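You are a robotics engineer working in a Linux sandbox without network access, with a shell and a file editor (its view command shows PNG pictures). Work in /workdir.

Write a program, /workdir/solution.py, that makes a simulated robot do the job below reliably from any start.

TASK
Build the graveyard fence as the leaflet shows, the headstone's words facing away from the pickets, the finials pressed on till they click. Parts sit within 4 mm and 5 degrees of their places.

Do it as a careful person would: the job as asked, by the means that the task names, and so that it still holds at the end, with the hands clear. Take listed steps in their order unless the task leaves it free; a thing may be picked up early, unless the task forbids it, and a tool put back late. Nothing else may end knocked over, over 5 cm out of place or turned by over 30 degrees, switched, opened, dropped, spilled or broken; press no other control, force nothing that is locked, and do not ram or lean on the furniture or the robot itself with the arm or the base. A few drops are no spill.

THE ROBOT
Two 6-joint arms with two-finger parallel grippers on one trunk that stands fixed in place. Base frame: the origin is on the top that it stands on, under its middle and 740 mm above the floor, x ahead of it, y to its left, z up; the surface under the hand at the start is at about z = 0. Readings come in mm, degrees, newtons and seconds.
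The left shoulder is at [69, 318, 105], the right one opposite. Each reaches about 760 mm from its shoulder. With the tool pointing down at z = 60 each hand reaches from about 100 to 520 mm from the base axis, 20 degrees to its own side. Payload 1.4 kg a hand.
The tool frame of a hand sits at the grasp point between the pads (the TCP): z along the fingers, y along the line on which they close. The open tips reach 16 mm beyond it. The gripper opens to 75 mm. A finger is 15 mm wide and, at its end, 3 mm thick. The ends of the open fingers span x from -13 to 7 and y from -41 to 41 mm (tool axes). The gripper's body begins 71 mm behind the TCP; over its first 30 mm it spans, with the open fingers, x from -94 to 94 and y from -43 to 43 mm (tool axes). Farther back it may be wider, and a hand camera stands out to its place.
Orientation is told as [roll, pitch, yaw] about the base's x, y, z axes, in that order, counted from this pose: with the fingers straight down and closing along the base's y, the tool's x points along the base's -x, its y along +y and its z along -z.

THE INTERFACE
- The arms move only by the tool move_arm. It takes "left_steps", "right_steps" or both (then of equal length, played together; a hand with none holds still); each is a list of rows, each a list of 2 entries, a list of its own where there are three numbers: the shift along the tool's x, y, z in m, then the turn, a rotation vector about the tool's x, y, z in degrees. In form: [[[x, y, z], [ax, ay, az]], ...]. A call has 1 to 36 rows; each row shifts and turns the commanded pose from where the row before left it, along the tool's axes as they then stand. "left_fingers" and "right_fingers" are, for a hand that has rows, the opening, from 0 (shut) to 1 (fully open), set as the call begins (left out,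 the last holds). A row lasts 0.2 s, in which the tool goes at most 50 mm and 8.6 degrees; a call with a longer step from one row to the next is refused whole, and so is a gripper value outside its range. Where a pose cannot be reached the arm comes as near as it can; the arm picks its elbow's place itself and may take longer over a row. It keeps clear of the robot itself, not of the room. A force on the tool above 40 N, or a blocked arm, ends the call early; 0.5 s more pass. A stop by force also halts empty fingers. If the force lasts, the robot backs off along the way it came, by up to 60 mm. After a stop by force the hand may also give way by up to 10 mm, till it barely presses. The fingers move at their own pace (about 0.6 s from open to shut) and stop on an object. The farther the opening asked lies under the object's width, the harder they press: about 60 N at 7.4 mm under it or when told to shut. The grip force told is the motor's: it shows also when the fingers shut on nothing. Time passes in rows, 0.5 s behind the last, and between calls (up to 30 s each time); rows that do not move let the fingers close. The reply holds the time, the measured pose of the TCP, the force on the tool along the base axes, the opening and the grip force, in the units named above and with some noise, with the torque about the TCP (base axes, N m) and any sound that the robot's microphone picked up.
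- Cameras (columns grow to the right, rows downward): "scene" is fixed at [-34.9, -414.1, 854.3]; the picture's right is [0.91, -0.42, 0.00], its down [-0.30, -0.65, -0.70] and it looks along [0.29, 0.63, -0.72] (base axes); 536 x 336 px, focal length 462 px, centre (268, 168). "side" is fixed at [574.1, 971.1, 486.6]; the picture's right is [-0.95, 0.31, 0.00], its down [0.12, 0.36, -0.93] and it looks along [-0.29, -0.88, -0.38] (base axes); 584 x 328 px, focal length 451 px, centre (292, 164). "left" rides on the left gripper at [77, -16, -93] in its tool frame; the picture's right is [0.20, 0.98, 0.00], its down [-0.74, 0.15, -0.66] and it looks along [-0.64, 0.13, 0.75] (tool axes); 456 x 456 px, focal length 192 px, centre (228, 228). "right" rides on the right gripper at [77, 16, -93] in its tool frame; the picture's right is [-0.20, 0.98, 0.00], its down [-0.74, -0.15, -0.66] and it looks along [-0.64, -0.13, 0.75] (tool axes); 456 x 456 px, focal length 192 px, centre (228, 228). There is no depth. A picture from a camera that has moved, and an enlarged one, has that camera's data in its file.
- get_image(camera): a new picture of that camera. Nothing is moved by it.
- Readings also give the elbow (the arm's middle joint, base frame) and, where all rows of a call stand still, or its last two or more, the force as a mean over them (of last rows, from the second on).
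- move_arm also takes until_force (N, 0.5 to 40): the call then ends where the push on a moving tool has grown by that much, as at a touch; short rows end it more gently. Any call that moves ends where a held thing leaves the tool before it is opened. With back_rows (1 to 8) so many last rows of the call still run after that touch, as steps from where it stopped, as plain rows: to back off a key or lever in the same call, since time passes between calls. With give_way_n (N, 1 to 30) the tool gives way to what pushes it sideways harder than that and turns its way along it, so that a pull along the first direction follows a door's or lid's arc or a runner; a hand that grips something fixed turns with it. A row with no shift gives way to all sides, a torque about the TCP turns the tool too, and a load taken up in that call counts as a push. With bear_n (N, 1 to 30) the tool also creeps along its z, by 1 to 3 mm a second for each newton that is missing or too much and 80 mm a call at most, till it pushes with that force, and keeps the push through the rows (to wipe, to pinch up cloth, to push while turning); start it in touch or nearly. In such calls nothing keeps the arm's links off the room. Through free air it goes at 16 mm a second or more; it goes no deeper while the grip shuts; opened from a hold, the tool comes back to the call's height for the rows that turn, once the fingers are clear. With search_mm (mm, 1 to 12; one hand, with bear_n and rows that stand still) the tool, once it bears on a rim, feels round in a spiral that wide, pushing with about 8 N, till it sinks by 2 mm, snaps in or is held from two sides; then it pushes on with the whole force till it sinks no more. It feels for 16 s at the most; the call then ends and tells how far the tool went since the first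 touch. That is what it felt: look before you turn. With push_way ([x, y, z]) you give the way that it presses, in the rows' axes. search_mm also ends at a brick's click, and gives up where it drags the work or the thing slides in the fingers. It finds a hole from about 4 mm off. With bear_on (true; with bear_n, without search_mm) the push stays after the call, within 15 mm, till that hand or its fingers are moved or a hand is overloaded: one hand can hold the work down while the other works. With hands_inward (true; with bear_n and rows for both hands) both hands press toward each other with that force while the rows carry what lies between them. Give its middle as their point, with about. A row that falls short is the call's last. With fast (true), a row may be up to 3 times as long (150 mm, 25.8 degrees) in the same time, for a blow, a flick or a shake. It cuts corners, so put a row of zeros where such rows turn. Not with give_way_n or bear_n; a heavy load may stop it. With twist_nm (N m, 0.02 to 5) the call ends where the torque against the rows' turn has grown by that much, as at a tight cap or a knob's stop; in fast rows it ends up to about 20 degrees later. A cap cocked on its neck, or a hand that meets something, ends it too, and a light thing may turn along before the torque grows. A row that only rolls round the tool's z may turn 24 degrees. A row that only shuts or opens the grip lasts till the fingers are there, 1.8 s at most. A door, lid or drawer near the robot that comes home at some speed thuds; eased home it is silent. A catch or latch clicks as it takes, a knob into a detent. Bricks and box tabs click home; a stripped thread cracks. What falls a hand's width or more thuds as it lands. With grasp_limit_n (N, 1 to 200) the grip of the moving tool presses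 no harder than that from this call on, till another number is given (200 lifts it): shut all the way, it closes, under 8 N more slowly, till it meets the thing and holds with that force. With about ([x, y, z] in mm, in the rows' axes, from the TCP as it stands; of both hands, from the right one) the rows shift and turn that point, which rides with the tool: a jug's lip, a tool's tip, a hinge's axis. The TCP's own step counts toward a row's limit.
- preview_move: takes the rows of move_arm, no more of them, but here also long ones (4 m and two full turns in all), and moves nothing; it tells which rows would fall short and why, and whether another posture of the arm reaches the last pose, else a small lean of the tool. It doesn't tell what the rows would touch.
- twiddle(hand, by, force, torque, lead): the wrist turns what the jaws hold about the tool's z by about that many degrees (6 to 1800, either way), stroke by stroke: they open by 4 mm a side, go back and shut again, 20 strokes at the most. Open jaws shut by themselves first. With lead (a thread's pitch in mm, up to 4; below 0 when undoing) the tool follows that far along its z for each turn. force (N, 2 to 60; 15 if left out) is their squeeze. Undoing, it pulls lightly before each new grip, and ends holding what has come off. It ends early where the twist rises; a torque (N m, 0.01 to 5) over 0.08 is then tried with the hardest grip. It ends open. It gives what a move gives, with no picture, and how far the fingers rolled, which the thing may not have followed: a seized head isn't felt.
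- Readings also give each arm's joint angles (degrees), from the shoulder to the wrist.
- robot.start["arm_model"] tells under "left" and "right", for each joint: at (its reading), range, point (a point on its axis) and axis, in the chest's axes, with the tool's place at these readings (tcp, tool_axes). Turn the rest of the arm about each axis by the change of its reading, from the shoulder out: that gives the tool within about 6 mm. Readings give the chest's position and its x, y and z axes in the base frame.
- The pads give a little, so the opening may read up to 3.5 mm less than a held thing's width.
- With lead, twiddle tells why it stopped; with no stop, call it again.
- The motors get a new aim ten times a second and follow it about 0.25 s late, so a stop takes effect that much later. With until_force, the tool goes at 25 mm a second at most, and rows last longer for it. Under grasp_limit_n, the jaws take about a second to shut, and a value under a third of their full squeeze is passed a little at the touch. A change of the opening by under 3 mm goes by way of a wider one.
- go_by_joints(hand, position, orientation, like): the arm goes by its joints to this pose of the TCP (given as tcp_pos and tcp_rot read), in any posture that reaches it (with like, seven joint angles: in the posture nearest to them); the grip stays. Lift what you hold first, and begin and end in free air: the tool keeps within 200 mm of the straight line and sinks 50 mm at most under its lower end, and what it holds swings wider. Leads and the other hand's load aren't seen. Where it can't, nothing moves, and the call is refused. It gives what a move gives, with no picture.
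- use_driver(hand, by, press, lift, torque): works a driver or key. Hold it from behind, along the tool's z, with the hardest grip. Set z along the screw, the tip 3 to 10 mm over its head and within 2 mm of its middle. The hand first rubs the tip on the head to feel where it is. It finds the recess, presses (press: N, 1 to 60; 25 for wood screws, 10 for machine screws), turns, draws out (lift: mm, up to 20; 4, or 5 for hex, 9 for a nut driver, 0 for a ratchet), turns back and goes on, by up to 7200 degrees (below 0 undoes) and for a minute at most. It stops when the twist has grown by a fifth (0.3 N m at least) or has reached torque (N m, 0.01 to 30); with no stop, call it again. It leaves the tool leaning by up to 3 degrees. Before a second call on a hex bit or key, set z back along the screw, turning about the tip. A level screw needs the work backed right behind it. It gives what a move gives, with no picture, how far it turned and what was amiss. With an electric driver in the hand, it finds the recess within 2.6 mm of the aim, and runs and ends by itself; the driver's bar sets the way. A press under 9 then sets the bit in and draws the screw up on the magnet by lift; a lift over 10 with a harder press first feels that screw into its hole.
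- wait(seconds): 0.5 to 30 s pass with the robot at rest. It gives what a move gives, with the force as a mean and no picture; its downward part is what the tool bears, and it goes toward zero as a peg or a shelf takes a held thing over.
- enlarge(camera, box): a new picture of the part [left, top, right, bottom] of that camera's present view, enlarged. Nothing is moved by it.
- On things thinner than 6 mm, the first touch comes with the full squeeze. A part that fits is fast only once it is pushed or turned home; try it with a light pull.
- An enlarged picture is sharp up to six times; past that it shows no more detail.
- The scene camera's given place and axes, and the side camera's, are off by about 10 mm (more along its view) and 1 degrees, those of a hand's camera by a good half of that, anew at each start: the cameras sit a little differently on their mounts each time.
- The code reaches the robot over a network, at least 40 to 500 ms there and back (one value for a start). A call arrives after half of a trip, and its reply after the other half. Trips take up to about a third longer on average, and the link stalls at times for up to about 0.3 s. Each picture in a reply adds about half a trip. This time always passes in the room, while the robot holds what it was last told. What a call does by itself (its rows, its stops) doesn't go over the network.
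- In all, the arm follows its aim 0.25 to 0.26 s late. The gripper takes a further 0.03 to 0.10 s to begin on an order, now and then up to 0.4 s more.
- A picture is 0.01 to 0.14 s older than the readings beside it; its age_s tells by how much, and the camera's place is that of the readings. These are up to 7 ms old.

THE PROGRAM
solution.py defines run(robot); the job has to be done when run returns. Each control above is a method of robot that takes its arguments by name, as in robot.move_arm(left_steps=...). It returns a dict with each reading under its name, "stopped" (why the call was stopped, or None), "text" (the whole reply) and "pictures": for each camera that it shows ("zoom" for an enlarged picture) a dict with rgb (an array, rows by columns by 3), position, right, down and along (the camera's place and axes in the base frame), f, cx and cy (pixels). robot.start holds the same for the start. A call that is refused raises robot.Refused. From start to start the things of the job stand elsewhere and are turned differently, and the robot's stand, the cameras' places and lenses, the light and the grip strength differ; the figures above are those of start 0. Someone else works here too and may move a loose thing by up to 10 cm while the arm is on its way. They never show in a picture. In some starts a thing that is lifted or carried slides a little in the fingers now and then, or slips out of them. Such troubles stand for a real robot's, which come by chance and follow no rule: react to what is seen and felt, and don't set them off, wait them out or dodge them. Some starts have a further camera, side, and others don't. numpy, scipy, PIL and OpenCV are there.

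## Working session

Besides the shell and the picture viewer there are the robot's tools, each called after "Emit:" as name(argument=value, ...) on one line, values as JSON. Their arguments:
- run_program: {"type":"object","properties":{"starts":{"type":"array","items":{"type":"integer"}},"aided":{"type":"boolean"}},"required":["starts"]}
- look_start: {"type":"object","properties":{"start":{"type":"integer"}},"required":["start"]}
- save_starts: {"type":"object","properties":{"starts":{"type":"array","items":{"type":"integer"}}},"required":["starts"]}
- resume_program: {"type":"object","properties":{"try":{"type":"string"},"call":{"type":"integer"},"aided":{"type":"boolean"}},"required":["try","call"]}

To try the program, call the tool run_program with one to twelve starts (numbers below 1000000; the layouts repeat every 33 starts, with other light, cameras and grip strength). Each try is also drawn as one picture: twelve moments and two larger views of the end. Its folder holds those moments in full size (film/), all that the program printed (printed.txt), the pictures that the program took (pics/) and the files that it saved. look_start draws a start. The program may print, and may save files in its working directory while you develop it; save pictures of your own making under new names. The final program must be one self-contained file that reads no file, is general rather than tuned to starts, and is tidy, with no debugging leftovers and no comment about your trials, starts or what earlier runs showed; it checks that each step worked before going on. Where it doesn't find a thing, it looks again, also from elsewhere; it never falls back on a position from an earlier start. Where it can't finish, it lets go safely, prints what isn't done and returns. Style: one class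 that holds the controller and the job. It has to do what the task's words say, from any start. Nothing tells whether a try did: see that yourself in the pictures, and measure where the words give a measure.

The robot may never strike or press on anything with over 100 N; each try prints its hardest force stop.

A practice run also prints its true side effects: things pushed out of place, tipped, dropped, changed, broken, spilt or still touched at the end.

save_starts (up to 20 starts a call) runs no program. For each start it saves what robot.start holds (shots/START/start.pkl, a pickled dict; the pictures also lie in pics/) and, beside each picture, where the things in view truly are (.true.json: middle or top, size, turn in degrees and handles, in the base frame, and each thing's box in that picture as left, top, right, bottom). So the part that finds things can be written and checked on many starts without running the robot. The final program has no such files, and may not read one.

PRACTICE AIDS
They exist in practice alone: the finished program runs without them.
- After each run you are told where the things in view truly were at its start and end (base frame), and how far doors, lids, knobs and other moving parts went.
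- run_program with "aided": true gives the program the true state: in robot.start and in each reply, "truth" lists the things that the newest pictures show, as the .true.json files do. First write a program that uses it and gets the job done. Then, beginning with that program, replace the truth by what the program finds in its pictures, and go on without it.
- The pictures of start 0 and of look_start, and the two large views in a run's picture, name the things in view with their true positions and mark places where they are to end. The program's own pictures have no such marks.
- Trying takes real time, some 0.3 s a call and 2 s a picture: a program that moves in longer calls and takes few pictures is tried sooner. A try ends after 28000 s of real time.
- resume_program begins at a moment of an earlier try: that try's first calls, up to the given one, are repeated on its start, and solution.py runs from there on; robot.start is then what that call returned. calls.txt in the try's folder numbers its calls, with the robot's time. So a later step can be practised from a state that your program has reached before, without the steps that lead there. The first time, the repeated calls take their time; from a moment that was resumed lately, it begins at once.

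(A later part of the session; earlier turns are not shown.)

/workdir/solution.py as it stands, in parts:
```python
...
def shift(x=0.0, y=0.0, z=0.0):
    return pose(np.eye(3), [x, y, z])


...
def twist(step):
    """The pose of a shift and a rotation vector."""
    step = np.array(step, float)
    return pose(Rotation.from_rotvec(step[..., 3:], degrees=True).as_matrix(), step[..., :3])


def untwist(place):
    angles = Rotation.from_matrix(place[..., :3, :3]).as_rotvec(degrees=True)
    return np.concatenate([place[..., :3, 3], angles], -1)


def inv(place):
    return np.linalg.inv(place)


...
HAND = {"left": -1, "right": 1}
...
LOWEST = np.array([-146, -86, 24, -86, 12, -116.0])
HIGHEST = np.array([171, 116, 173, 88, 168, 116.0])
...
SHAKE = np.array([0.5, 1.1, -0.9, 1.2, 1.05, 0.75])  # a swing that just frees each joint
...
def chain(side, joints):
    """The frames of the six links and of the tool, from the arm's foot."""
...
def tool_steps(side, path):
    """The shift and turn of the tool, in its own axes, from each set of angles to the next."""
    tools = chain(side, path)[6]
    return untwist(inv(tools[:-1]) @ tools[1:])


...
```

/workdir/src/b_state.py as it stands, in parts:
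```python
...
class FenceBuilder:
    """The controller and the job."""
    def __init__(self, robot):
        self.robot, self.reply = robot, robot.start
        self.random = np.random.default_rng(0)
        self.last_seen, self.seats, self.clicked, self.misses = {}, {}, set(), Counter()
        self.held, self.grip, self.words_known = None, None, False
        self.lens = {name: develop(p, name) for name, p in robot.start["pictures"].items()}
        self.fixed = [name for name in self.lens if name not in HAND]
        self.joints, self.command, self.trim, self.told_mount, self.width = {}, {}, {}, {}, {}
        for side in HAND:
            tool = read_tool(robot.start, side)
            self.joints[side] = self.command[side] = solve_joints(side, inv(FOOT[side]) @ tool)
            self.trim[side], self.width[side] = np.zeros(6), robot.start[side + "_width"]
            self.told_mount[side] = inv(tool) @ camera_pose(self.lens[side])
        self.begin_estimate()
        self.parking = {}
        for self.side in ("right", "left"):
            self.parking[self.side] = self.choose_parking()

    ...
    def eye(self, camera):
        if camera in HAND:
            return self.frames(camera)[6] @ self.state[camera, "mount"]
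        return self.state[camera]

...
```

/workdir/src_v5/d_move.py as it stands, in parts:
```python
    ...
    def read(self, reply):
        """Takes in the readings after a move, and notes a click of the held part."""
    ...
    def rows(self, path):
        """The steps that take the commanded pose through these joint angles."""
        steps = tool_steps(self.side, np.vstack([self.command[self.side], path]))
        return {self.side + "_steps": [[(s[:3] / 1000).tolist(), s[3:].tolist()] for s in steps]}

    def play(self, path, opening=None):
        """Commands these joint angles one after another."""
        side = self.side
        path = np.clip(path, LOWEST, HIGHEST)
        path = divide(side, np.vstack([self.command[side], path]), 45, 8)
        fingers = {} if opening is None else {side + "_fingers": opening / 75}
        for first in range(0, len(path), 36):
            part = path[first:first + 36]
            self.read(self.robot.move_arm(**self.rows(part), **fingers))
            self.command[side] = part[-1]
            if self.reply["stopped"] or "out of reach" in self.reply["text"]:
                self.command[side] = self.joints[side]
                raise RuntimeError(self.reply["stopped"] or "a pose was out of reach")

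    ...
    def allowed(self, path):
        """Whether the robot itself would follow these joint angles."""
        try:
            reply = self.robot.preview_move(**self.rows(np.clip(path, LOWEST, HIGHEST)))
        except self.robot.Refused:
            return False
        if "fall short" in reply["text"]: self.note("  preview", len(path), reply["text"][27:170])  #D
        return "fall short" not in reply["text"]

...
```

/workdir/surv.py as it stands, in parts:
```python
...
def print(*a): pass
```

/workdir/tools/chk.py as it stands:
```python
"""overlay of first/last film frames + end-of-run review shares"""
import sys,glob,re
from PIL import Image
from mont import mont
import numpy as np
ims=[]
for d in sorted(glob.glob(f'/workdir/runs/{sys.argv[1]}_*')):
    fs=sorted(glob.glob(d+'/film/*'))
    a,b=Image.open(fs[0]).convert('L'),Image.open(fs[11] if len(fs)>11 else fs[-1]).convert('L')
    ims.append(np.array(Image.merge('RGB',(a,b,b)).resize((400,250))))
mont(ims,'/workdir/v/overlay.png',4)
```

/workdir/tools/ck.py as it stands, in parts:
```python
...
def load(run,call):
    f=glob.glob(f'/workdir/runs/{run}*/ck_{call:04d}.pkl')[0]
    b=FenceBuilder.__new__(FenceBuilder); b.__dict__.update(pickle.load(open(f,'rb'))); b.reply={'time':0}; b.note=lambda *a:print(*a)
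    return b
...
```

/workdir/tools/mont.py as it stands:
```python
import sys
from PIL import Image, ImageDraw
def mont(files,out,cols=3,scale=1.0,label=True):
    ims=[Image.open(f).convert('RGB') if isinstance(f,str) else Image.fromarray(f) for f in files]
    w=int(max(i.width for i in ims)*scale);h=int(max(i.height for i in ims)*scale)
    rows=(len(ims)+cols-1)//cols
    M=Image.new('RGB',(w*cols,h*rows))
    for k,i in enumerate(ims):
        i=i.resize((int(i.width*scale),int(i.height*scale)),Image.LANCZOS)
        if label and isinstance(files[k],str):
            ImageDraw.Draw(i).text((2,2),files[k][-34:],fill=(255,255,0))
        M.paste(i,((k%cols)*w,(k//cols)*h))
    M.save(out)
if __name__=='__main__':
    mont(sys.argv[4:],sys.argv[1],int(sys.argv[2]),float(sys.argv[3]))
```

```bash
cd /workdir && cat > /tmp/e4.py <<'EOF'
def sub(f,a,b):
    s=open(f).read(); assert s.count(a)==1,(f,a,s.count(a)); open(f,'w').write(s.replace(a,b))
D,Bf='/workdir/src/d_move.py','/workdir/src/b_state.py'
sub(D,'''        """The steps that take the commanded pose through these joint angles."""
        steps = tool_steps(self.side, np.vstack([self.command[self.side], path]))
        return {self.side + "_steps": [[(s[:3] / 1000).tolist(), s[3:].tolist()] for s in steps]}
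''','''        """The steps that take the commanded pose through these joint angles, and the remainder.
        The robot rounds each step, so each makes up for the rounding of the one before."""
        start, *tools = chain(self.side, np.vstack([self.command[self.side], path]))[6]
        here, steps = start @ self.remainder[self.side], []
        for tool in tools:
            step = untwist(inv(here) @ tool)
            step = np.r_[step[:3].round(1), step[3:].round(2)]
            here = here @ twist(step)
            steps.append([(step[:3] / 1000).tolist(), step[3:].tolist()])
        return {self.side + "_steps": steps}, inv(tools[-1]) @ here
''')
sub(D,'''            self.read(self.robot.move_arm(**self.rows(part), **fingers))
            self.command[side] = part[-1]
''','''            rows, remainder = self.rows(part)
            self.read(self.robot.move_arm(**rows, **fingers))
            self.command[side], self.remainder[side] = part[-1], remainder
''')
sub(D,'**self.rows(np.clip(path, LOWEST, HIGHEST)))','**self.rows(np.clip(path, LOWEST, HIGHEST))[0])')
sub(Bf,'''self.width = {}, {}, {}, {}, {}
''','''self.width = {}, {}, {}, {}, {}
        self.remainder = {side: shift() for side in HAND}
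''')
EOF
tools/py /tmp/e4.py && ./build.sh final && grep -n 'self.rows(' solution.py; awk 'length>100' solution.py | wc -l; cat > /tmp/t.py <<'EOF'
import sys,pickle; sys.path.insert(0,'/workdir')
from solution import *
class R: start=pickle.load(open('/workdir/shots/0/start.pkl','rb'))
b=FenceBuilder(R()); q=np.array([39.5,-17.2,126.6,61.8,78.7,-50.7]); b.command['left']=q
sw=np.outer(np.linspace(1.5,.5,16)*(-1.)**(np.arange(16)//2),SHAKE); T=np.eye(4); U=np.eye(4)
for k in range(100):
    rows,b.remainder['left']=b.rows(np.vstack([q+sw,q]))
    for a,c in rows['left_steps']: T=T@twist(np.r_[np.round(a,4)*1000,np.round(c,2)])
    for s in tool_steps('left',np.vstack([q,q+sw,q])): U=U@twist(np.r_[s[:3].round(1),s[3:].round(2)])
print('after 100 shakes: new',untwist(T).round(2),'old',untwist(U).round(2))
EOF
tools/py /tmp/t.py; rm -rf __pycache__; cp solution.py final_v6.py; diff final_v5.py final_v6.py
```

```text
1308:            rows, remainder = self.rows(part)
1467:            reply = self.robot.preview_move(**self.rows(np.clip(path, LOWEST, HIGHEST))[0])
0
after 100 shakes: new [-0.03 -0.04  0.04 -0.    0.   -0.  ] old [ 1.270e+00 -2.735e+01 -7.100e-01  1.060e+00  2.000e-02 -1.880e+00]
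215a216
>     pole = np.array([circle(16.5, 110, -6, 2), circle(16.5, 520, -150, 2)])
248a250
>         "pole": shape([pole[:, ::4]], [loft(pole, DARK, 8, (0, 1), False)], 80),
265c267
< BLACK = ("tall", "short", "finger+", "finger-", "palm", "shoulder", "mast")
---
> BLACK = ("tall", "short", "finger+", "finger-", "palm", "shoulder", "mast", "pole")
597a600
>         self.remainder = {side: shift() for side in HAND}
613c616
<         self.things, self.calibrated = {}, set()
---
>         self.things, self.calibrated, self.pole = {}, set(), shift()
711a715
>         out["pole"] = "pole", self.pole
1034a1039,1044
>     def find_pole(self, pictures):
>         """Sees where the pole of the robot's mast stands; the arm tells that only roughly."""
>         place, moves = self.bodies()["mast"][1], lattice(span(36, 2), span(10, 2), [0])
>         scores = sum(self.likeness(picture, "pole", place, moves, 2) for picture in pictures)
>         self.pole = shift(*moves[(scores - np.abs(moves) @ [0.003, 0.01, 0]).argmax()]) @ place
> 
1222,1223c1232,1233
<         for camera in self.fixed:
<             picture = self.snap(camera)
---
>         pictures = [self.snap(camera) for camera in self.fixed]
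>         for picture in pictures:
1225a1236
>         self.find_pole(pictures)
1278,1280c1289,1298
<         """The steps that take the commanded pose through these joint angles."""
<         steps = tool_steps(self.side, np.vstack([self.command[self.side], path]))
<         return {self.side + "_steps": [[(s[:3] / 1000).tolist(), s[3:].tolist()] for s in steps]}
---
>         """The steps that take the commanded pose through these joint angles, and the remainder.
>         The robot rounds each step, so each makes up for the rounding of the one before."""
>         start, *tools = chain(self.side, np.vstack([self.command[self.side], path]))[6]
>         here, steps = start @ self.remainder[self.side], []
>         for tool in tools:
>             step = untwist(inv(here) @ tool)
>             step = np.r_[step[:3].round(1), step[3:].round(2)]
>             here = here @ twist(step)
>             steps.append([(step[:3] / 1000).tolist(), step[3:].tolist()])
>         return {self.side + "_steps": steps}, inv(tools[-1]) @ here
1290,1291c1308,1310
<             self.read(self.robot.move_arm(**self.rows(part), **fingers))
<             self.command[side] = part[-1]
---
>             rows, remainder = self.rows(part)
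>             self.read(self.robot.move_arm(**rows, **fingers))
>             self.command[side], self.remainder[side] = part[-1], remainder
1448c1467
<             reply = self.robot.preview_move(**self.rows(np.clip(path, LOWEST, HIGHEST)))
---
>             reply = self.robot.preview_move(**self.rows(np.clip(path, LOWEST, HIGHEST))[0])
1559c1578,1579
<         """Checks that these parts are where they were, and forgets each that is not to be seen."""
---
>         """Checks that these parts are where they were, and forgets each that is not to be seen.
>         As one view of several may be blocked, a part that any camera shows clearly is kept."""
1566a1587,1589
>                 for camera in (self.side, *self.fixed) if closely else ():
>                     if self.admit(self.lens[camera], name, self.state[name]):
>                         break
```

Emit:
run_program(starts=[679,691,693,696,699,702,705,707,711,714,717,720])

```text
start 679: the program ran to its end; ended at 629 s after 446 calls; force stops 0; side effects: none; picture: runs/055_start679/film.png
truly, at the start (base frame, mm): short picket middle [222.0, 403.0, 74.0], turned -90.0 degrees; tall picket middle [278.0, 403.0, 89.0], turned -90.0 degrees; tall picket middle [278.0, 347.0, 89.0], turned -90.0 degrees; short picket middle [222.0, 347.0, 74.0], turned -90.0 degrees; fence cross rail middle [402.0, 129.0, 6.0], turned 128.0 degrees; small headstone middle [330.0, -35.0, 44.0], turned -90.0 degrees; finial middle [138.0, 181.0, 24.0], turned 18.0 degrees; finial middle [431.0, -8.0, 24.0], turned -118.0 degrees; finial middle [142.0, 122.0, 24.0], turned 115.0 degrees; finial middle [167.0, -64.0, 24.0], turned -171.0 degrees; bat head middle [312.0, -173.0, 25.0], turned -150.0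 degrees; bat body middle [257.0, -385.0, 42.0], turned -180.0 degrees; right bat wing middle [234.0, -226.0, 8.0], turned 180.0 degrees; bat leaflet middle [614.0, -385.0, 133.0], turned -90.0 degrees
truly, at the end (base frame, mm): short picket middle [256.0, 260.0, 80.0], turned -103.0 degrees; tall picket middle [256.0, 200.0, 95.0], turned -135.0 degrees; tall picket middle [256.0, 140.0, 95.0], turned -152.0 degrees; short picket middle [256.0, 80.0, 80.0], turned 179.0 degrees; fence cross rail middle [256.0, 169.0, 116.0], turned 90.0 degrees; small headstone middle [216.0, 170.0, 50.0], turned -89.0 degrees; finial middle [256.0, 140.0, 187.0], turned 106.0 degrees; finial middle [256.0, 260.0, 157.0], turned -93.0 degrees; finial middle [256.0, 200.0, 187.0], turned -171.0 degrees; finial middle [256.0, 80.0, 157.0], turned -158.0 degrees; bat body middle [257.0, -385.0, 42.0], turned -180.0 degrees
The fence is built.

start 691: the program ran to its end; ended at 723 s after 474 calls; force stops 0; side effects: none; picture: runs/055_start691/film.png
truly, at the start (base frame, mm): short picket middle [222.0, 453.0, 74.0], turned -90.0 degrees; tall picket middle [278.0, 453.0, 89.0], turned -90.0 degrees; tall picket middle [278.0, 397.0, 89.0], turned -90.0 degrees; short picket middle [222.0, 397.0, 74.0], turned -90.0 degrees; fence cross rail middle [339.0, 230.0, 6.0], turned -99.0 degrees; small headstone middle [330.0, 15.0, 44.0], turned -90.0 degrees; finial middle [423.0, 118.0, 24.0], turned 83.0 degrees; finial middle [427.0, -15.0, 24.0], turned 37.0 degrees; finial middle [24.0, 169.0, 24.0], turned 52.0 degrees; finial middle [90.0, 155.0, 24.0], turned -101.0 degrees; bat body middle [257.0, -335.0, 42.0], turned -180.0 degrees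; bat leaflet middle [614.0, -335.0, 133.0], turned -90.0 degrees; bat head middle [312.0, -123.0, 25.0], turned -150.0 degrees; right bat wing middle [234.0, -176.0, 8.0], turned 180.0 degrees
truly, at the end (base frame, mm): short picket middle [256.0, 310.0, 80.0], turned -149.0 degrees; tall picket middle [256.0, 250.0, 95.0], turned -135.0 degrees; tall picket middle [256.0, 190.0, 95.0], turned -135.0 degrees; short picket middle [256.0, 130.0, 80.0], turned -164.0 degrees; fence cross rail middle [256.0, 220.0, 116.0], turned 90.0 degrees; small headstone middle [216.0, 220.0, 50.0], turned -89.0 degrees; finial middle [256.0, 250.0, 187.0], turned 53.0 degrees; finial middle [256.0, 130.0, 157.0], turned 36.0 degrees; finial middle [256.0, 310.0, 157.0], turned -146.0 degrees; finial middle [256.0, 190.0, 187.0], turned -104.0 degrees
The fence is built.

start 693: the program ran to its end; ended at 894 s after 469 calls; force stops 0; side effects: none; picture: runs/055_start693/film.png
truly, at the start (base frame, mm): short picket middle [222.0, 403.0, 74.0], turned -90.0 degrees; tall picket middle [278.0, 403.0, 89.0], turned -90.0 degrees; tall picket middle [278.0, 347.0, 89.0], turned -90.0 degrees; short picket middle [222.0, 347.0, 74.0], turned -90.0 degrees; fence cross rail middle [383.0, 285.0, 6.0], turned 59.0 degrees; small headstone middle [330.0, -35.0, 44.0], turned -90.0 degrees; finial middle [229.0, -25.0, 24.0], turned 98.0 degrees; finial middle [348.0, 100.0, 24.0], turned -2.0 degrees; finial middle [156.0, 230.0, 24.0], turned 46.0 degrees; finial middle [430.0, -66.0, 24.0], turned -124.0 degrees; bat head middle [312.0, -173.0, 25.0], turned -150.0 degrees; bat body middle [257.0, -385.0, 42.0], turned -180.0 degrees; right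 bat wing middle [234.0, -226.0, 8.0], turned 180.0 degrees; bat leaflet middle [614.0, -385.0, 133.0], turned -90.0 degrees
truly, at the end (base frame, mm): short picket middle [256.0, 260.0, 80.0], turned -94.0 degrees; tall picket middle [256.0, 200.0, 95.0], turned -148.0 degrees; tall picket middle [256.0, 140.0, 95.0], turned -149.0 degrees; short picket middle [256.0, 80.0, 80.0], turned -178.0 degrees; fence cross rail middle [256.0, 169.0, 116.0], turned -90.0 degrees; small headstone middle [216.0, 170.0, 50.0], turned -90.0 degrees; finial middle [256.0, 80.0, 157.0], turned 95.0 degrees; finial middle [256.0, 200.0, 187.0], turned 58.0 degrees; finial middle [256.0, 140.0, 187.0], turned -15.0 degrees; finial middle [256.0, 260.0, 157.0], turned -92.0 degrees
The fence is built.

start 696: the program ran to its end; ended at 719 s after 506 calls; force stops 0; side effects: none; picture: runs/055_start696/film.png
truly, at the start (base frame, mm): short picket middle [222.0, 353.0, 74.0], turned -90.0 degrees; tall picket middle [278.0, 353.0, 89.0], turned -90.0 degrees; tall picket middle [278.0, 298.0, 89.0], turned -81.0 degrees; short picket middle [222.0, 297.0, 74.0], turned -90.0 degrees; fence cross rail middle [317.0, 134.0, 6.0], turned -90.0 degrees; small headstone middle [330.0, -85.0, 44.0], turned -90.0 degrees; finial middle [381.0, 77.0, 24.0], turned -90.0 degrees; finial middle [140.0, 28.0, 24.0], turned 91.0 degrees; finial middle [154.0, -92.0, 24.0], turned 55.0 degrees; finial middle [269.0, -152.0, 24.0], turned -82.0 degrees; bat head middle [312.0, -223.0, 25.0], turned -150.0 degrees; fence leaflet middle [585.0, 236.0, 133.0], turned -103.0 degrees; right bat wing middle [234.0, -277.0, 8.0], turned 180.0 degrees; bat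 body middle [257.0, -435.0, 42.0], turned 180.0 degrees; bat leaflet middle [614.0, -435.0, 133.0], turned -90.0 degrees
truly, at the end (base frame, mm): short picket middle [256.0, 210.0, 80.0], turned -165.0 degrees; tall picket middle [256.0, 150.0, 95.0], turned -147.0 degrees; tall picket middle [256.0, 90.0, 95.0], turned -136.0 degrees; short picket middle [256.0, 30.0, 80.0], turned -117.0 degrees; fence cross rail middle [257.0, 119.0, 116.0], turned -90.0 degrees; small headstone middle [216.0, 120.0, 50.0], turned -89.0 degrees; finial middle [256.0, 150.0, 187.0], turned -63.0 degrees; finial middle [256.0, 210.0, 157.0], turned 137.0 degrees; finial middle [256.0, 30.0, 157.0], turned 68.0 degrees; finial middle [256.0, 90.0, 187.0], turned -83.0 degrees; bat body middle [257.0, -435.0, 42.0], turned 180.0 degrees
The fence is built.

start 699: the program ran to its end; ended at 784 s after 475 calls; force stops 0; side effects: none; picture: runs/055_start699/film.png
truly, at the start (base frame, mm): short picket middle [222.0, 453.0, 74.0], turned -90.0 degrees; tall picket middle [278.0, 453.0, 89.0], turned -90.0 degrees; tall picket middle [278.0, 397.0, 89.0], turned -90.0 degrees; short picket middle [222.0, 397.0, 74.0], turned -90.0 degrees; fence cross rail middle [228.0, 524.0, 6.0], turned 8.0 degrees; small headstone middle [330.0, 15.0, 44.0], turned -90.0 degrees; finial middle [122.0, 217.0, 24.0], turned -15.0 degrees; finial middle [112.0, 78.0, 24.0], turned 145.0 degrees; finial middle [380.0, 210.0, 24.0], turned 36.0 degrees; finial middle [407.0, -60.0, 24.0], turned -41.0 degrees; bat body middle [257.0, -335.0, 42.0], turned -180.0 degrees; bat leaflet middle [614.0, -335.0, 133.0], turned -90.0 degrees; bat head middle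 [312.0, -123.0, 25.0], turned -150.0 degrees; right bat wing middle [234.0, -176.0, 8.0], turned 180.0 degrees
truly, at the end (base frame, mm): short picket middle [256.0, 310.0, 80.0], turned -159.0 degrees; tall picket middle [256.0, 250.0, 95.0], turned -147.0 degrees; tall picket middle [256.0, 190.0, 95.0], turned -127.0 degrees; short picket middle [256.0, 130.0, 80.0], turned -178.0 degrees; fence cross rail middle [256.0, 220.0, 116.0], turned -90.0 degrees; small headstone middle [216.0, 220.0, 50.0], turned -89.0 degrees; finial middle [256.0, 310.0, 157.0], turned 45.0 degrees; finial middle [256.0, 190.0, 187.0], turned -152.0 degrees; finial middle [256.0, 250.0, 187.0], turned 101.0 degrees; finial middle [256.0, 130.0, 157.0], turned -40.0 degrees
The fence is built.

start 702: the program ran to its end; ended at 631 s after 444 calls; force stops 0; side effects: none; picture: runs/055_start702/film.png
truly, at the start (base frame, mm): short picket middle [222.0, 353.0, 74.0], turned -90.0 degrees; tall picket middle [278.0, 353.0, 89.0], turned -90.0 degrees; tall picket middle [279.0, 298.0, 89.0], turned -80.0 degrees; short picket middle [222.0, 297.0, 74.0], turned -90.0 degrees; fence cross rail middle [420.0, 18.0, 6.0], turned 89.0 degrees; small headstone middle [330.0, -85.0, 44.0], turned -90.0 degrees; finial middle [202.0, -66.0, 24.0], turned -152.0 degrees; finial middle [336.0, 216.0, 24.0], turned 32.0 degrees; finial middle [124.0, 123.0, 24.0], turned -160.0 degrees; finial middle [72.0, -105.0, 24.0], turned 171.0 degrees; bat head middle [312.0, -223.0, 25.0], turned -150.0 degrees; right bat wing middle [234.0, -277.0, 8.0], turned 180.0 degrees; bat body middle [257.0, -435.0, 42.0], turned 180.0 degrees; fence leaflet middle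 [602.0, 169.0, 133.0], turned -96.0 degrees; bat leaflet middle [614.0, -435.0, 133.0], turned -90.0 degrees
truly, at the end (base frame, mm): short picket middle [256.0, 210.0, 80.0], turned -103.0 degrees; tall picket middle [256.0, 150.0, 95.0], turned -148.0 degrees; tall picket middle [256.0, 90.0, 95.0], turned -142.0 degrees; short picket middle [256.0, 30.0, 80.0], turned -149.0 degrees; fence cross rail middle [256.0, 119.0, 116.0], turned 89.0 degrees; small headstone middle [216.0, 120.0, 50.0], turned -89.0 degrees; finial middle [256.0, 30.0, 157.0], turned -139.0 degrees; finial middle [256.0, 150.0, 187.0], turned 90.0 degrees; finial middle [256.0, 90.0, 187.0], turned -101.0 degrees; finial middle [256.0, 210.0, 157.0], turned -113.0 degrees; bat body middle [257.0, -435.0, 42.0], turned 180.0 degrees
The fence is built.

start 705: the program ran to its end; ended at 683 s after 490 calls; force stops 0; side effects: none; picture: runs/055_start705/film.png
truly, at the start (base frame, mm): short picket middle [222.0, 353.0, 74.0], turned -90.0 degrees; tall picket middle [278.0, 353.0, 89.0], turned -90.0 degrees; tall picket middle [278.0, 297.0, 89.0], turned -82.0 degrees; short picket middle [222.0, 297.0, 74.0], turned -90.0 degrees; fence cross rail middle [397.0, 318.0, 6.0], turned 62.0 degrees; small headstone middle [330.0, -85.0, 44.0], turned -90.0 degrees; finial middle [138.0, -52.0, 24.0], turned 100.0 degrees; finial middle [131.0, 139.0, 24.0], turned -84.0 degrees; finial middle [350.0, 169.0, 24.0], turned 179.0 degrees; finial middle [434.0, -70.0, 24.0], turned -39.0 degrees; bat head middle [312.0, -223.0, 25.0], turned -150.0 degrees; right bat wing middle [234.0, -277.0, 8.0], turned 180.0 degrees; bat body middle [257.0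, -435.0, 42.0], turned 180.0 degrees; fence leaflet middle [606.0, 149.0, 133.0], turned -84.0 degrees; bat leaflet middle [614.0, -435.0, 133.0], turned -90.0 degrees
truly, at the end (base frame, mm): short picket middle [256.0, 210.0, 80.0], turned -163.0 degrees; tall picket middle [256.0, 150.0, 95.0], turned -148.0 degrees; tall picket middle [256.0, 90.0, 95.0], turned -141.0 degrees; short picket middle [256.0, 30.0, 80.0], turned -163.0 degrees; fence cross rail middle [257.0, 119.0, 116.0], turned -90.0 degrees; small headstone middle [216.0, 120.0, 50.0], turned -90.0 degrees; finial middle [256.0, 30.0, 157.0], turned 129.0 degrees; finial middle [256.0, 90.0, 187.0], turned -25.0 degrees; finial middle [256.0, 150.0, 187.0], turned -133.0 degrees; finial middle [256.0, 210.0, 157.0], turned -20.0 degrees; bat body middle [257.0, -435.0, 42.0], turned 180.0 degrees
Setback: rail is not held well
Setback: stopped in row 9 (left hand): the held thing left the tool; the commanded pose is now the measured one
The fence is built.

start 707: the program ran to its end; ended at 631 s after 432 calls; force stops 0; side effects: none; picture: runs/055_start707/film.png
truly, at the start (base frame, mm): short picket middle [222.0, 553.0, 74.0], turned -90.0 degrees; tall picket middle [278.0, 553.0, 89.0], turned -90.0 degrees; tall picket middle [278.0, 497.0, 89.0], turned -90.0 degrees; short picket middle [222.0, 497.0, 74.0], turned -90.0 degrees; fence cross rail middle [343.0, 345.0, 6.0], turned 79.0 degrees; small headstone middle [330.0, 115.0, 44.0], turned -90.0 degrees; finial middle [71.0, 101.0, 24.0], turned 39.0 degrees; finial middle [177.0, 450.0, 24.0], turned 91.0 degrees; finial middle [185.0, 145.0, 24.0], turned 178.0 degrees; finial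 middle [179.0, 45.0, 24.0], turned 124.0 degrees; bat body middle [257.0, -235.0, 42.0], turned -180.0 degrees; fence leaflet middle [540.0, 415.0, 133.0], turned -96.0 degrees; bat leaflet middle [614.0, -235.0, 133.0], turned -90.0 degrees; right bat wing middle [234.0, -76.0, 8.0], turned 180.0 degrees; bat head middle [312.0, -23.0, 25.0], turned -150.0 degrees
truly, at the end (base frame, mm): short picket middle [256.0, 230.0, 80.0], turned -152.0 degrees; tall picket middle [256.0, 290.0, 95.0], turned -151.0 degrees; tall picket middle [256.0, 350.0, 95.0], turned -138.0 degrees; short picket middle [256.0, 410.0, 80.0], turned -152.0 degrees; fence cross rail middle [257.0, 320.0, 116.0], turned 90.0 degrees; small headstone middle [216.0, 320.0, 50.0], turned -90.0 degrees; finial middle [256.0, 230.0, 157.0], turned 71.0 degrees; finial middle [256.0, 290.0, 187.0], turned 91.0 degrees; finial middle [256.0, 350.0, 187.0], turned -154.0 degrees; finial middle [256.0, 410.0, 157.0], turned -141.0 degrees; fence leaflet middle [540.0, 415.0, 133.0], turned -96.0 degrees
The fence is built.

start 711: the program ran to its end; ended at 897 s after 465 calls; force stops 0; side effects: none; picture: runs/055_start711/film.png
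truly, at the start (base frame, mm): short picket middle [222.0, 553.0, 74.0], turned -90.0 degrees; tall picket middle [278.0, 553.0, 89.0], turned -90.0 degrees; tall picket middle [278.0, 497.0, 89.0], turned -90.0 degrees; short picket middle [222.0, 497.0, 74.0], turned -90.0 degrees; fence cross rail middle [357.0, 343.0, 6.0], turned 102.0 degrees; small headstone middle [330.0, 115.0, 44.0], turned -90.0 degrees; finial middle [172.0, 175.0, 24.0], turned 5.0 degrees; finial middle [150.0, 233.0, 24.0], turned 3.0 degrees; finial middle [79.0, 126.0, 24.0], turned -65.0 degrees; finial middle [140.0, 424.0, 24.0], turned 86.0 degrees; fence leaflet middle [534.0, 388.0, 133.0], turned -91.0 degrees; bat body middle [257.0, -235.0, 42.0], turned -180.0 degrees; bat leaflet middle [614.0, -235.0, 133.0], turned -90.0 degrees; right bat wing middle [234.0, -76.0, 8.0], turned 180.0 degrees; bat head middle [312.0, -23.0, 25.0], turned -150.0 degrees
truly, at the end (base frame, mm): short picket middle [256.0, 410.0, 80.0], turned -151.0 degrees; tall picket middle [256.0, 350.0, 95.0], turned -165.0 degrees; tall picket middle [256.0, 290.0, 95.0], turned -165.0 degrees; short picket middle [256.0, 230.0, 80.0], turned -136.0 degrees; fence cross rail middle [256.0, 320.0, 116.0], turned 90.0 degrees; small headstone middle [216.0, 320.0, 50.0], turned -90.0 degrees; finial middle [256.0, 410.0, 157.0], turned 18.0 degrees; finial middle [256.0, 230.0, 157.0], turned -12.0 degrees; finial middle [256.0, 290.0, 187.0], turned -18.0 degrees; finial middle [256.0, 350.0, 187.0], turned -8.0 degrees
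The fence is built.

start 714: the program ran to its end; ended at 700 s after 438 calls; force stops 0; side effects: none; picture: runs/055_start714/film.png
truly, at the start (base frame, mm): short picket middle [222.0, 353.0, 74.0], turned -90.0 degrees; tall picket middle [278.0, 353.0, 89.0], turned -90.0 degrees; tall picket middle [278.0, 297.0, 89.0], turned -82.0 degrees; short picket middle [222.0, 297.0, 74.0], turned -90.0 degrees; fence cross rail middle [372.0, 311.0, 6.0], turned -91.0 degrees; small headstone middle [330.0, -85.0, 44.0], turned -90.0 degrees; finial middle [131.0, 140.0, 24.0], turned 65.0 degrees; finial middle [169.0, 19.0, 24.0], turned 98.0 degrees; finial middle [440.0, -12.0, 24.0], turned 128.0 degrees; finial middle [400.0, 151.0, 24.0], turned 96.0 degrees; bat head middle [312.0, -223.0, 25.0], turned -150.0 degrees; right bat wing middle [234.0, -277.0, 8.0], turned 180.0 degrees; bat body middle [257.0, -435.0, 42.0], turned 180.0 degrees; bat leaflet middle [614.0, -435.0, 133.0], turned -90.0 degrees; fence leaflet middle [612.0, 73.0, 133.0], turned -94.0 degrees
truly, at the end (base frame, mm): short picket middle [256.0, 210.0, 80.0], turned -148.0 degrees; tall picket middle [256.0, 150.0, 95.0], turned -149.0 degrees; tall picket middle [256.0, 90.0, 95.0], turned -144.0 degrees; short picket middle [256.0, 30.0, 80.0], turned -163.0 degrees; fence cross rail middle [256.0, 119.0, 116.0], turned -90.0 degrees; small headstone middle [216.0, 120.0, 50.0], turned -89.0 degrees; finial middle [256.0, 90.0, 187.0], turned 131.0 degrees; finial middle [256.0, 30.0, 157.0], turned 51.0 degrees; finial middle [256.0, 210.0, 157.0], turned 143.0 degrees; finial middle [256.0, 150.0, 187.0], turned 126.0 degrees; bat body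 middle [257.0, -435.0, 42.0], turned 180.0 degrees
The fence is built.

start 717: the program ran to its end; ended at 710 s after 469 calls; force stops 0; side effects: none; picture: runs/055_start717/film.png
truly, at the start (base frame, mm): short picket middle [222.0, 353.0, 74.0], turned -90.0 degrees; tall picket middle [278.0, 353.0, 89.0], turned -90.0 degrees; tall picket middle [278.0, 297.0, 89.0], turned -81.0 degrees; short picket middle [222.0, 297.0, 74.0], turned -90.0 degrees; fence cross rail middle [429.0, 122.0, 6.0], turned -106.0 degrees; small headstone middle [330.0, -85.0, 44.0], turned -90.0 degrees; finial middle [306.0, 147.0, 24.0], turned -95.0 degrees; finial middle [402.0, -149.0, 24.0], turned 30.0 degrees; finial middle [153.0, -23.0, 24.0], turned -179.0 degrees; finial middle [461.0, -46.0, 24.0], turned -12.0 degrees; bat head middle [312.0, -223.0, 25.0], turned -150.0 degrees; right bat wing middle [234.0, -277.0, 8.0], turned 180.0 degrees; bat body middle [257.0, -435.0, 42.0], turned 180.0 degrees; bat leaflet middle [614.0, -435.0, 133.0], turned -90.0 degrees; fence leaflet middle [612.0, 96.0, 133.0], turned -94.0 degrees
truly, at the end (base frame, mm): short picket middle [256.0, 210.0, 80.0], turned -162.0 degrees; tall picket middle [256.0, 150.0, 95.0], turned -151.0 degrees; tall picket middle [256.0, 90.0, 95.0], turned -141.0 degrees; short picket middle [256.0, 30.0, 80.0], turned -167.0 degrees; fence cross rail middle [256.0, 119.0, 116.0], turned -90.0 degrees; small headstone middle [216.0, 120.0, 50.0], turned -89.0 degrees; finial middle [256.0, 150.0, 187.0], turned -79.0 degrees; finial middle [256.0, 210.0, 157.0], turned 60.0 degrees; finial middle [256.0, 30.0, 157.0], turned -177.0 degrees; finial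 middle [256.0, 90.0, 187.0], turned -73.0 degrees; bat body middle [257.0, -435.0, 42.0], turned 180.0 degrees
The fence is built.

start 720: the program ran to its end; ended at 604 s after 422 calls; force stops 0; side effects: none; picture: runs/055_start720/film.png
truly, at the start (base frame, mm): short picket middle [222.0, 453.0, 74.0], turned -90.0 degrees; tall picket middle [278.0, 453.0, 89.0], turned -90.0 degrees; tall picket middle [278.0, 397.0, 89.0], turned -90.0 degrees; short picket middle [222.0, 397.0, 74.0], turned -90.0 degrees; fence cross rail middle [353.0, 410.0, 6.0], turned -88.0 degrees; small headstone middle [330.0, 15.0, 44.0], turned -90.0 degrees; finial middle [156.0, 187.0, 24.0], turned 61.0 degrees; finial middle [123.0, 26.0, 24.0], turned -115.0 degrees; finial middle [326.0, 250.0, 24.0], turned 49.0 degrees; finial middle [394.0, -76.0, 24.0], turned 102.0 degrees; bat body middle [257.0, -335.0, 42.0], turned -180.0 degrees; bat leaflet middle [614.0, -335.0, 133.0], turned -90.0 degrees; bat head middle [312.0, -123.0, 25.0], turned -150.0 degrees; right bat wing middle [234.0, -176.0, 8.0], turned 180.0 degrees
truly, at the end (base frame, mm): short picket middle [256.0, 310.0, 80.0], turned -164.0 degrees; tall picket middle [256.0, 250.0, 95.0], turned -151.0 degrees; tall picket middle [256.0, 190.0, 95.0], turned -166.0 degrees; short picket middle [256.0, 130.0, 80.0], turned -180.0 degrees; fence cross rail middle [257.0, 220.0, 116.0], turned 90.0 degrees; small headstone middle [216.0, 220.0, 50.0], turned -90.0 degrees; finial middle [256.0, 190.0, 187.0], turned 7.0 degrees; finial middle [256.0, 130.0, 157.0], turned -87.0 degrees; finial middle [256.0, 250.0, 187.0], turned 138.0 degrees; finial middle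 [256.0, 310.0, 157.0], turned 160.0 degrees
The fence is built.
```

```bash
cd /workdir && tools/py chk.py 055
```

```text
(no output)
```

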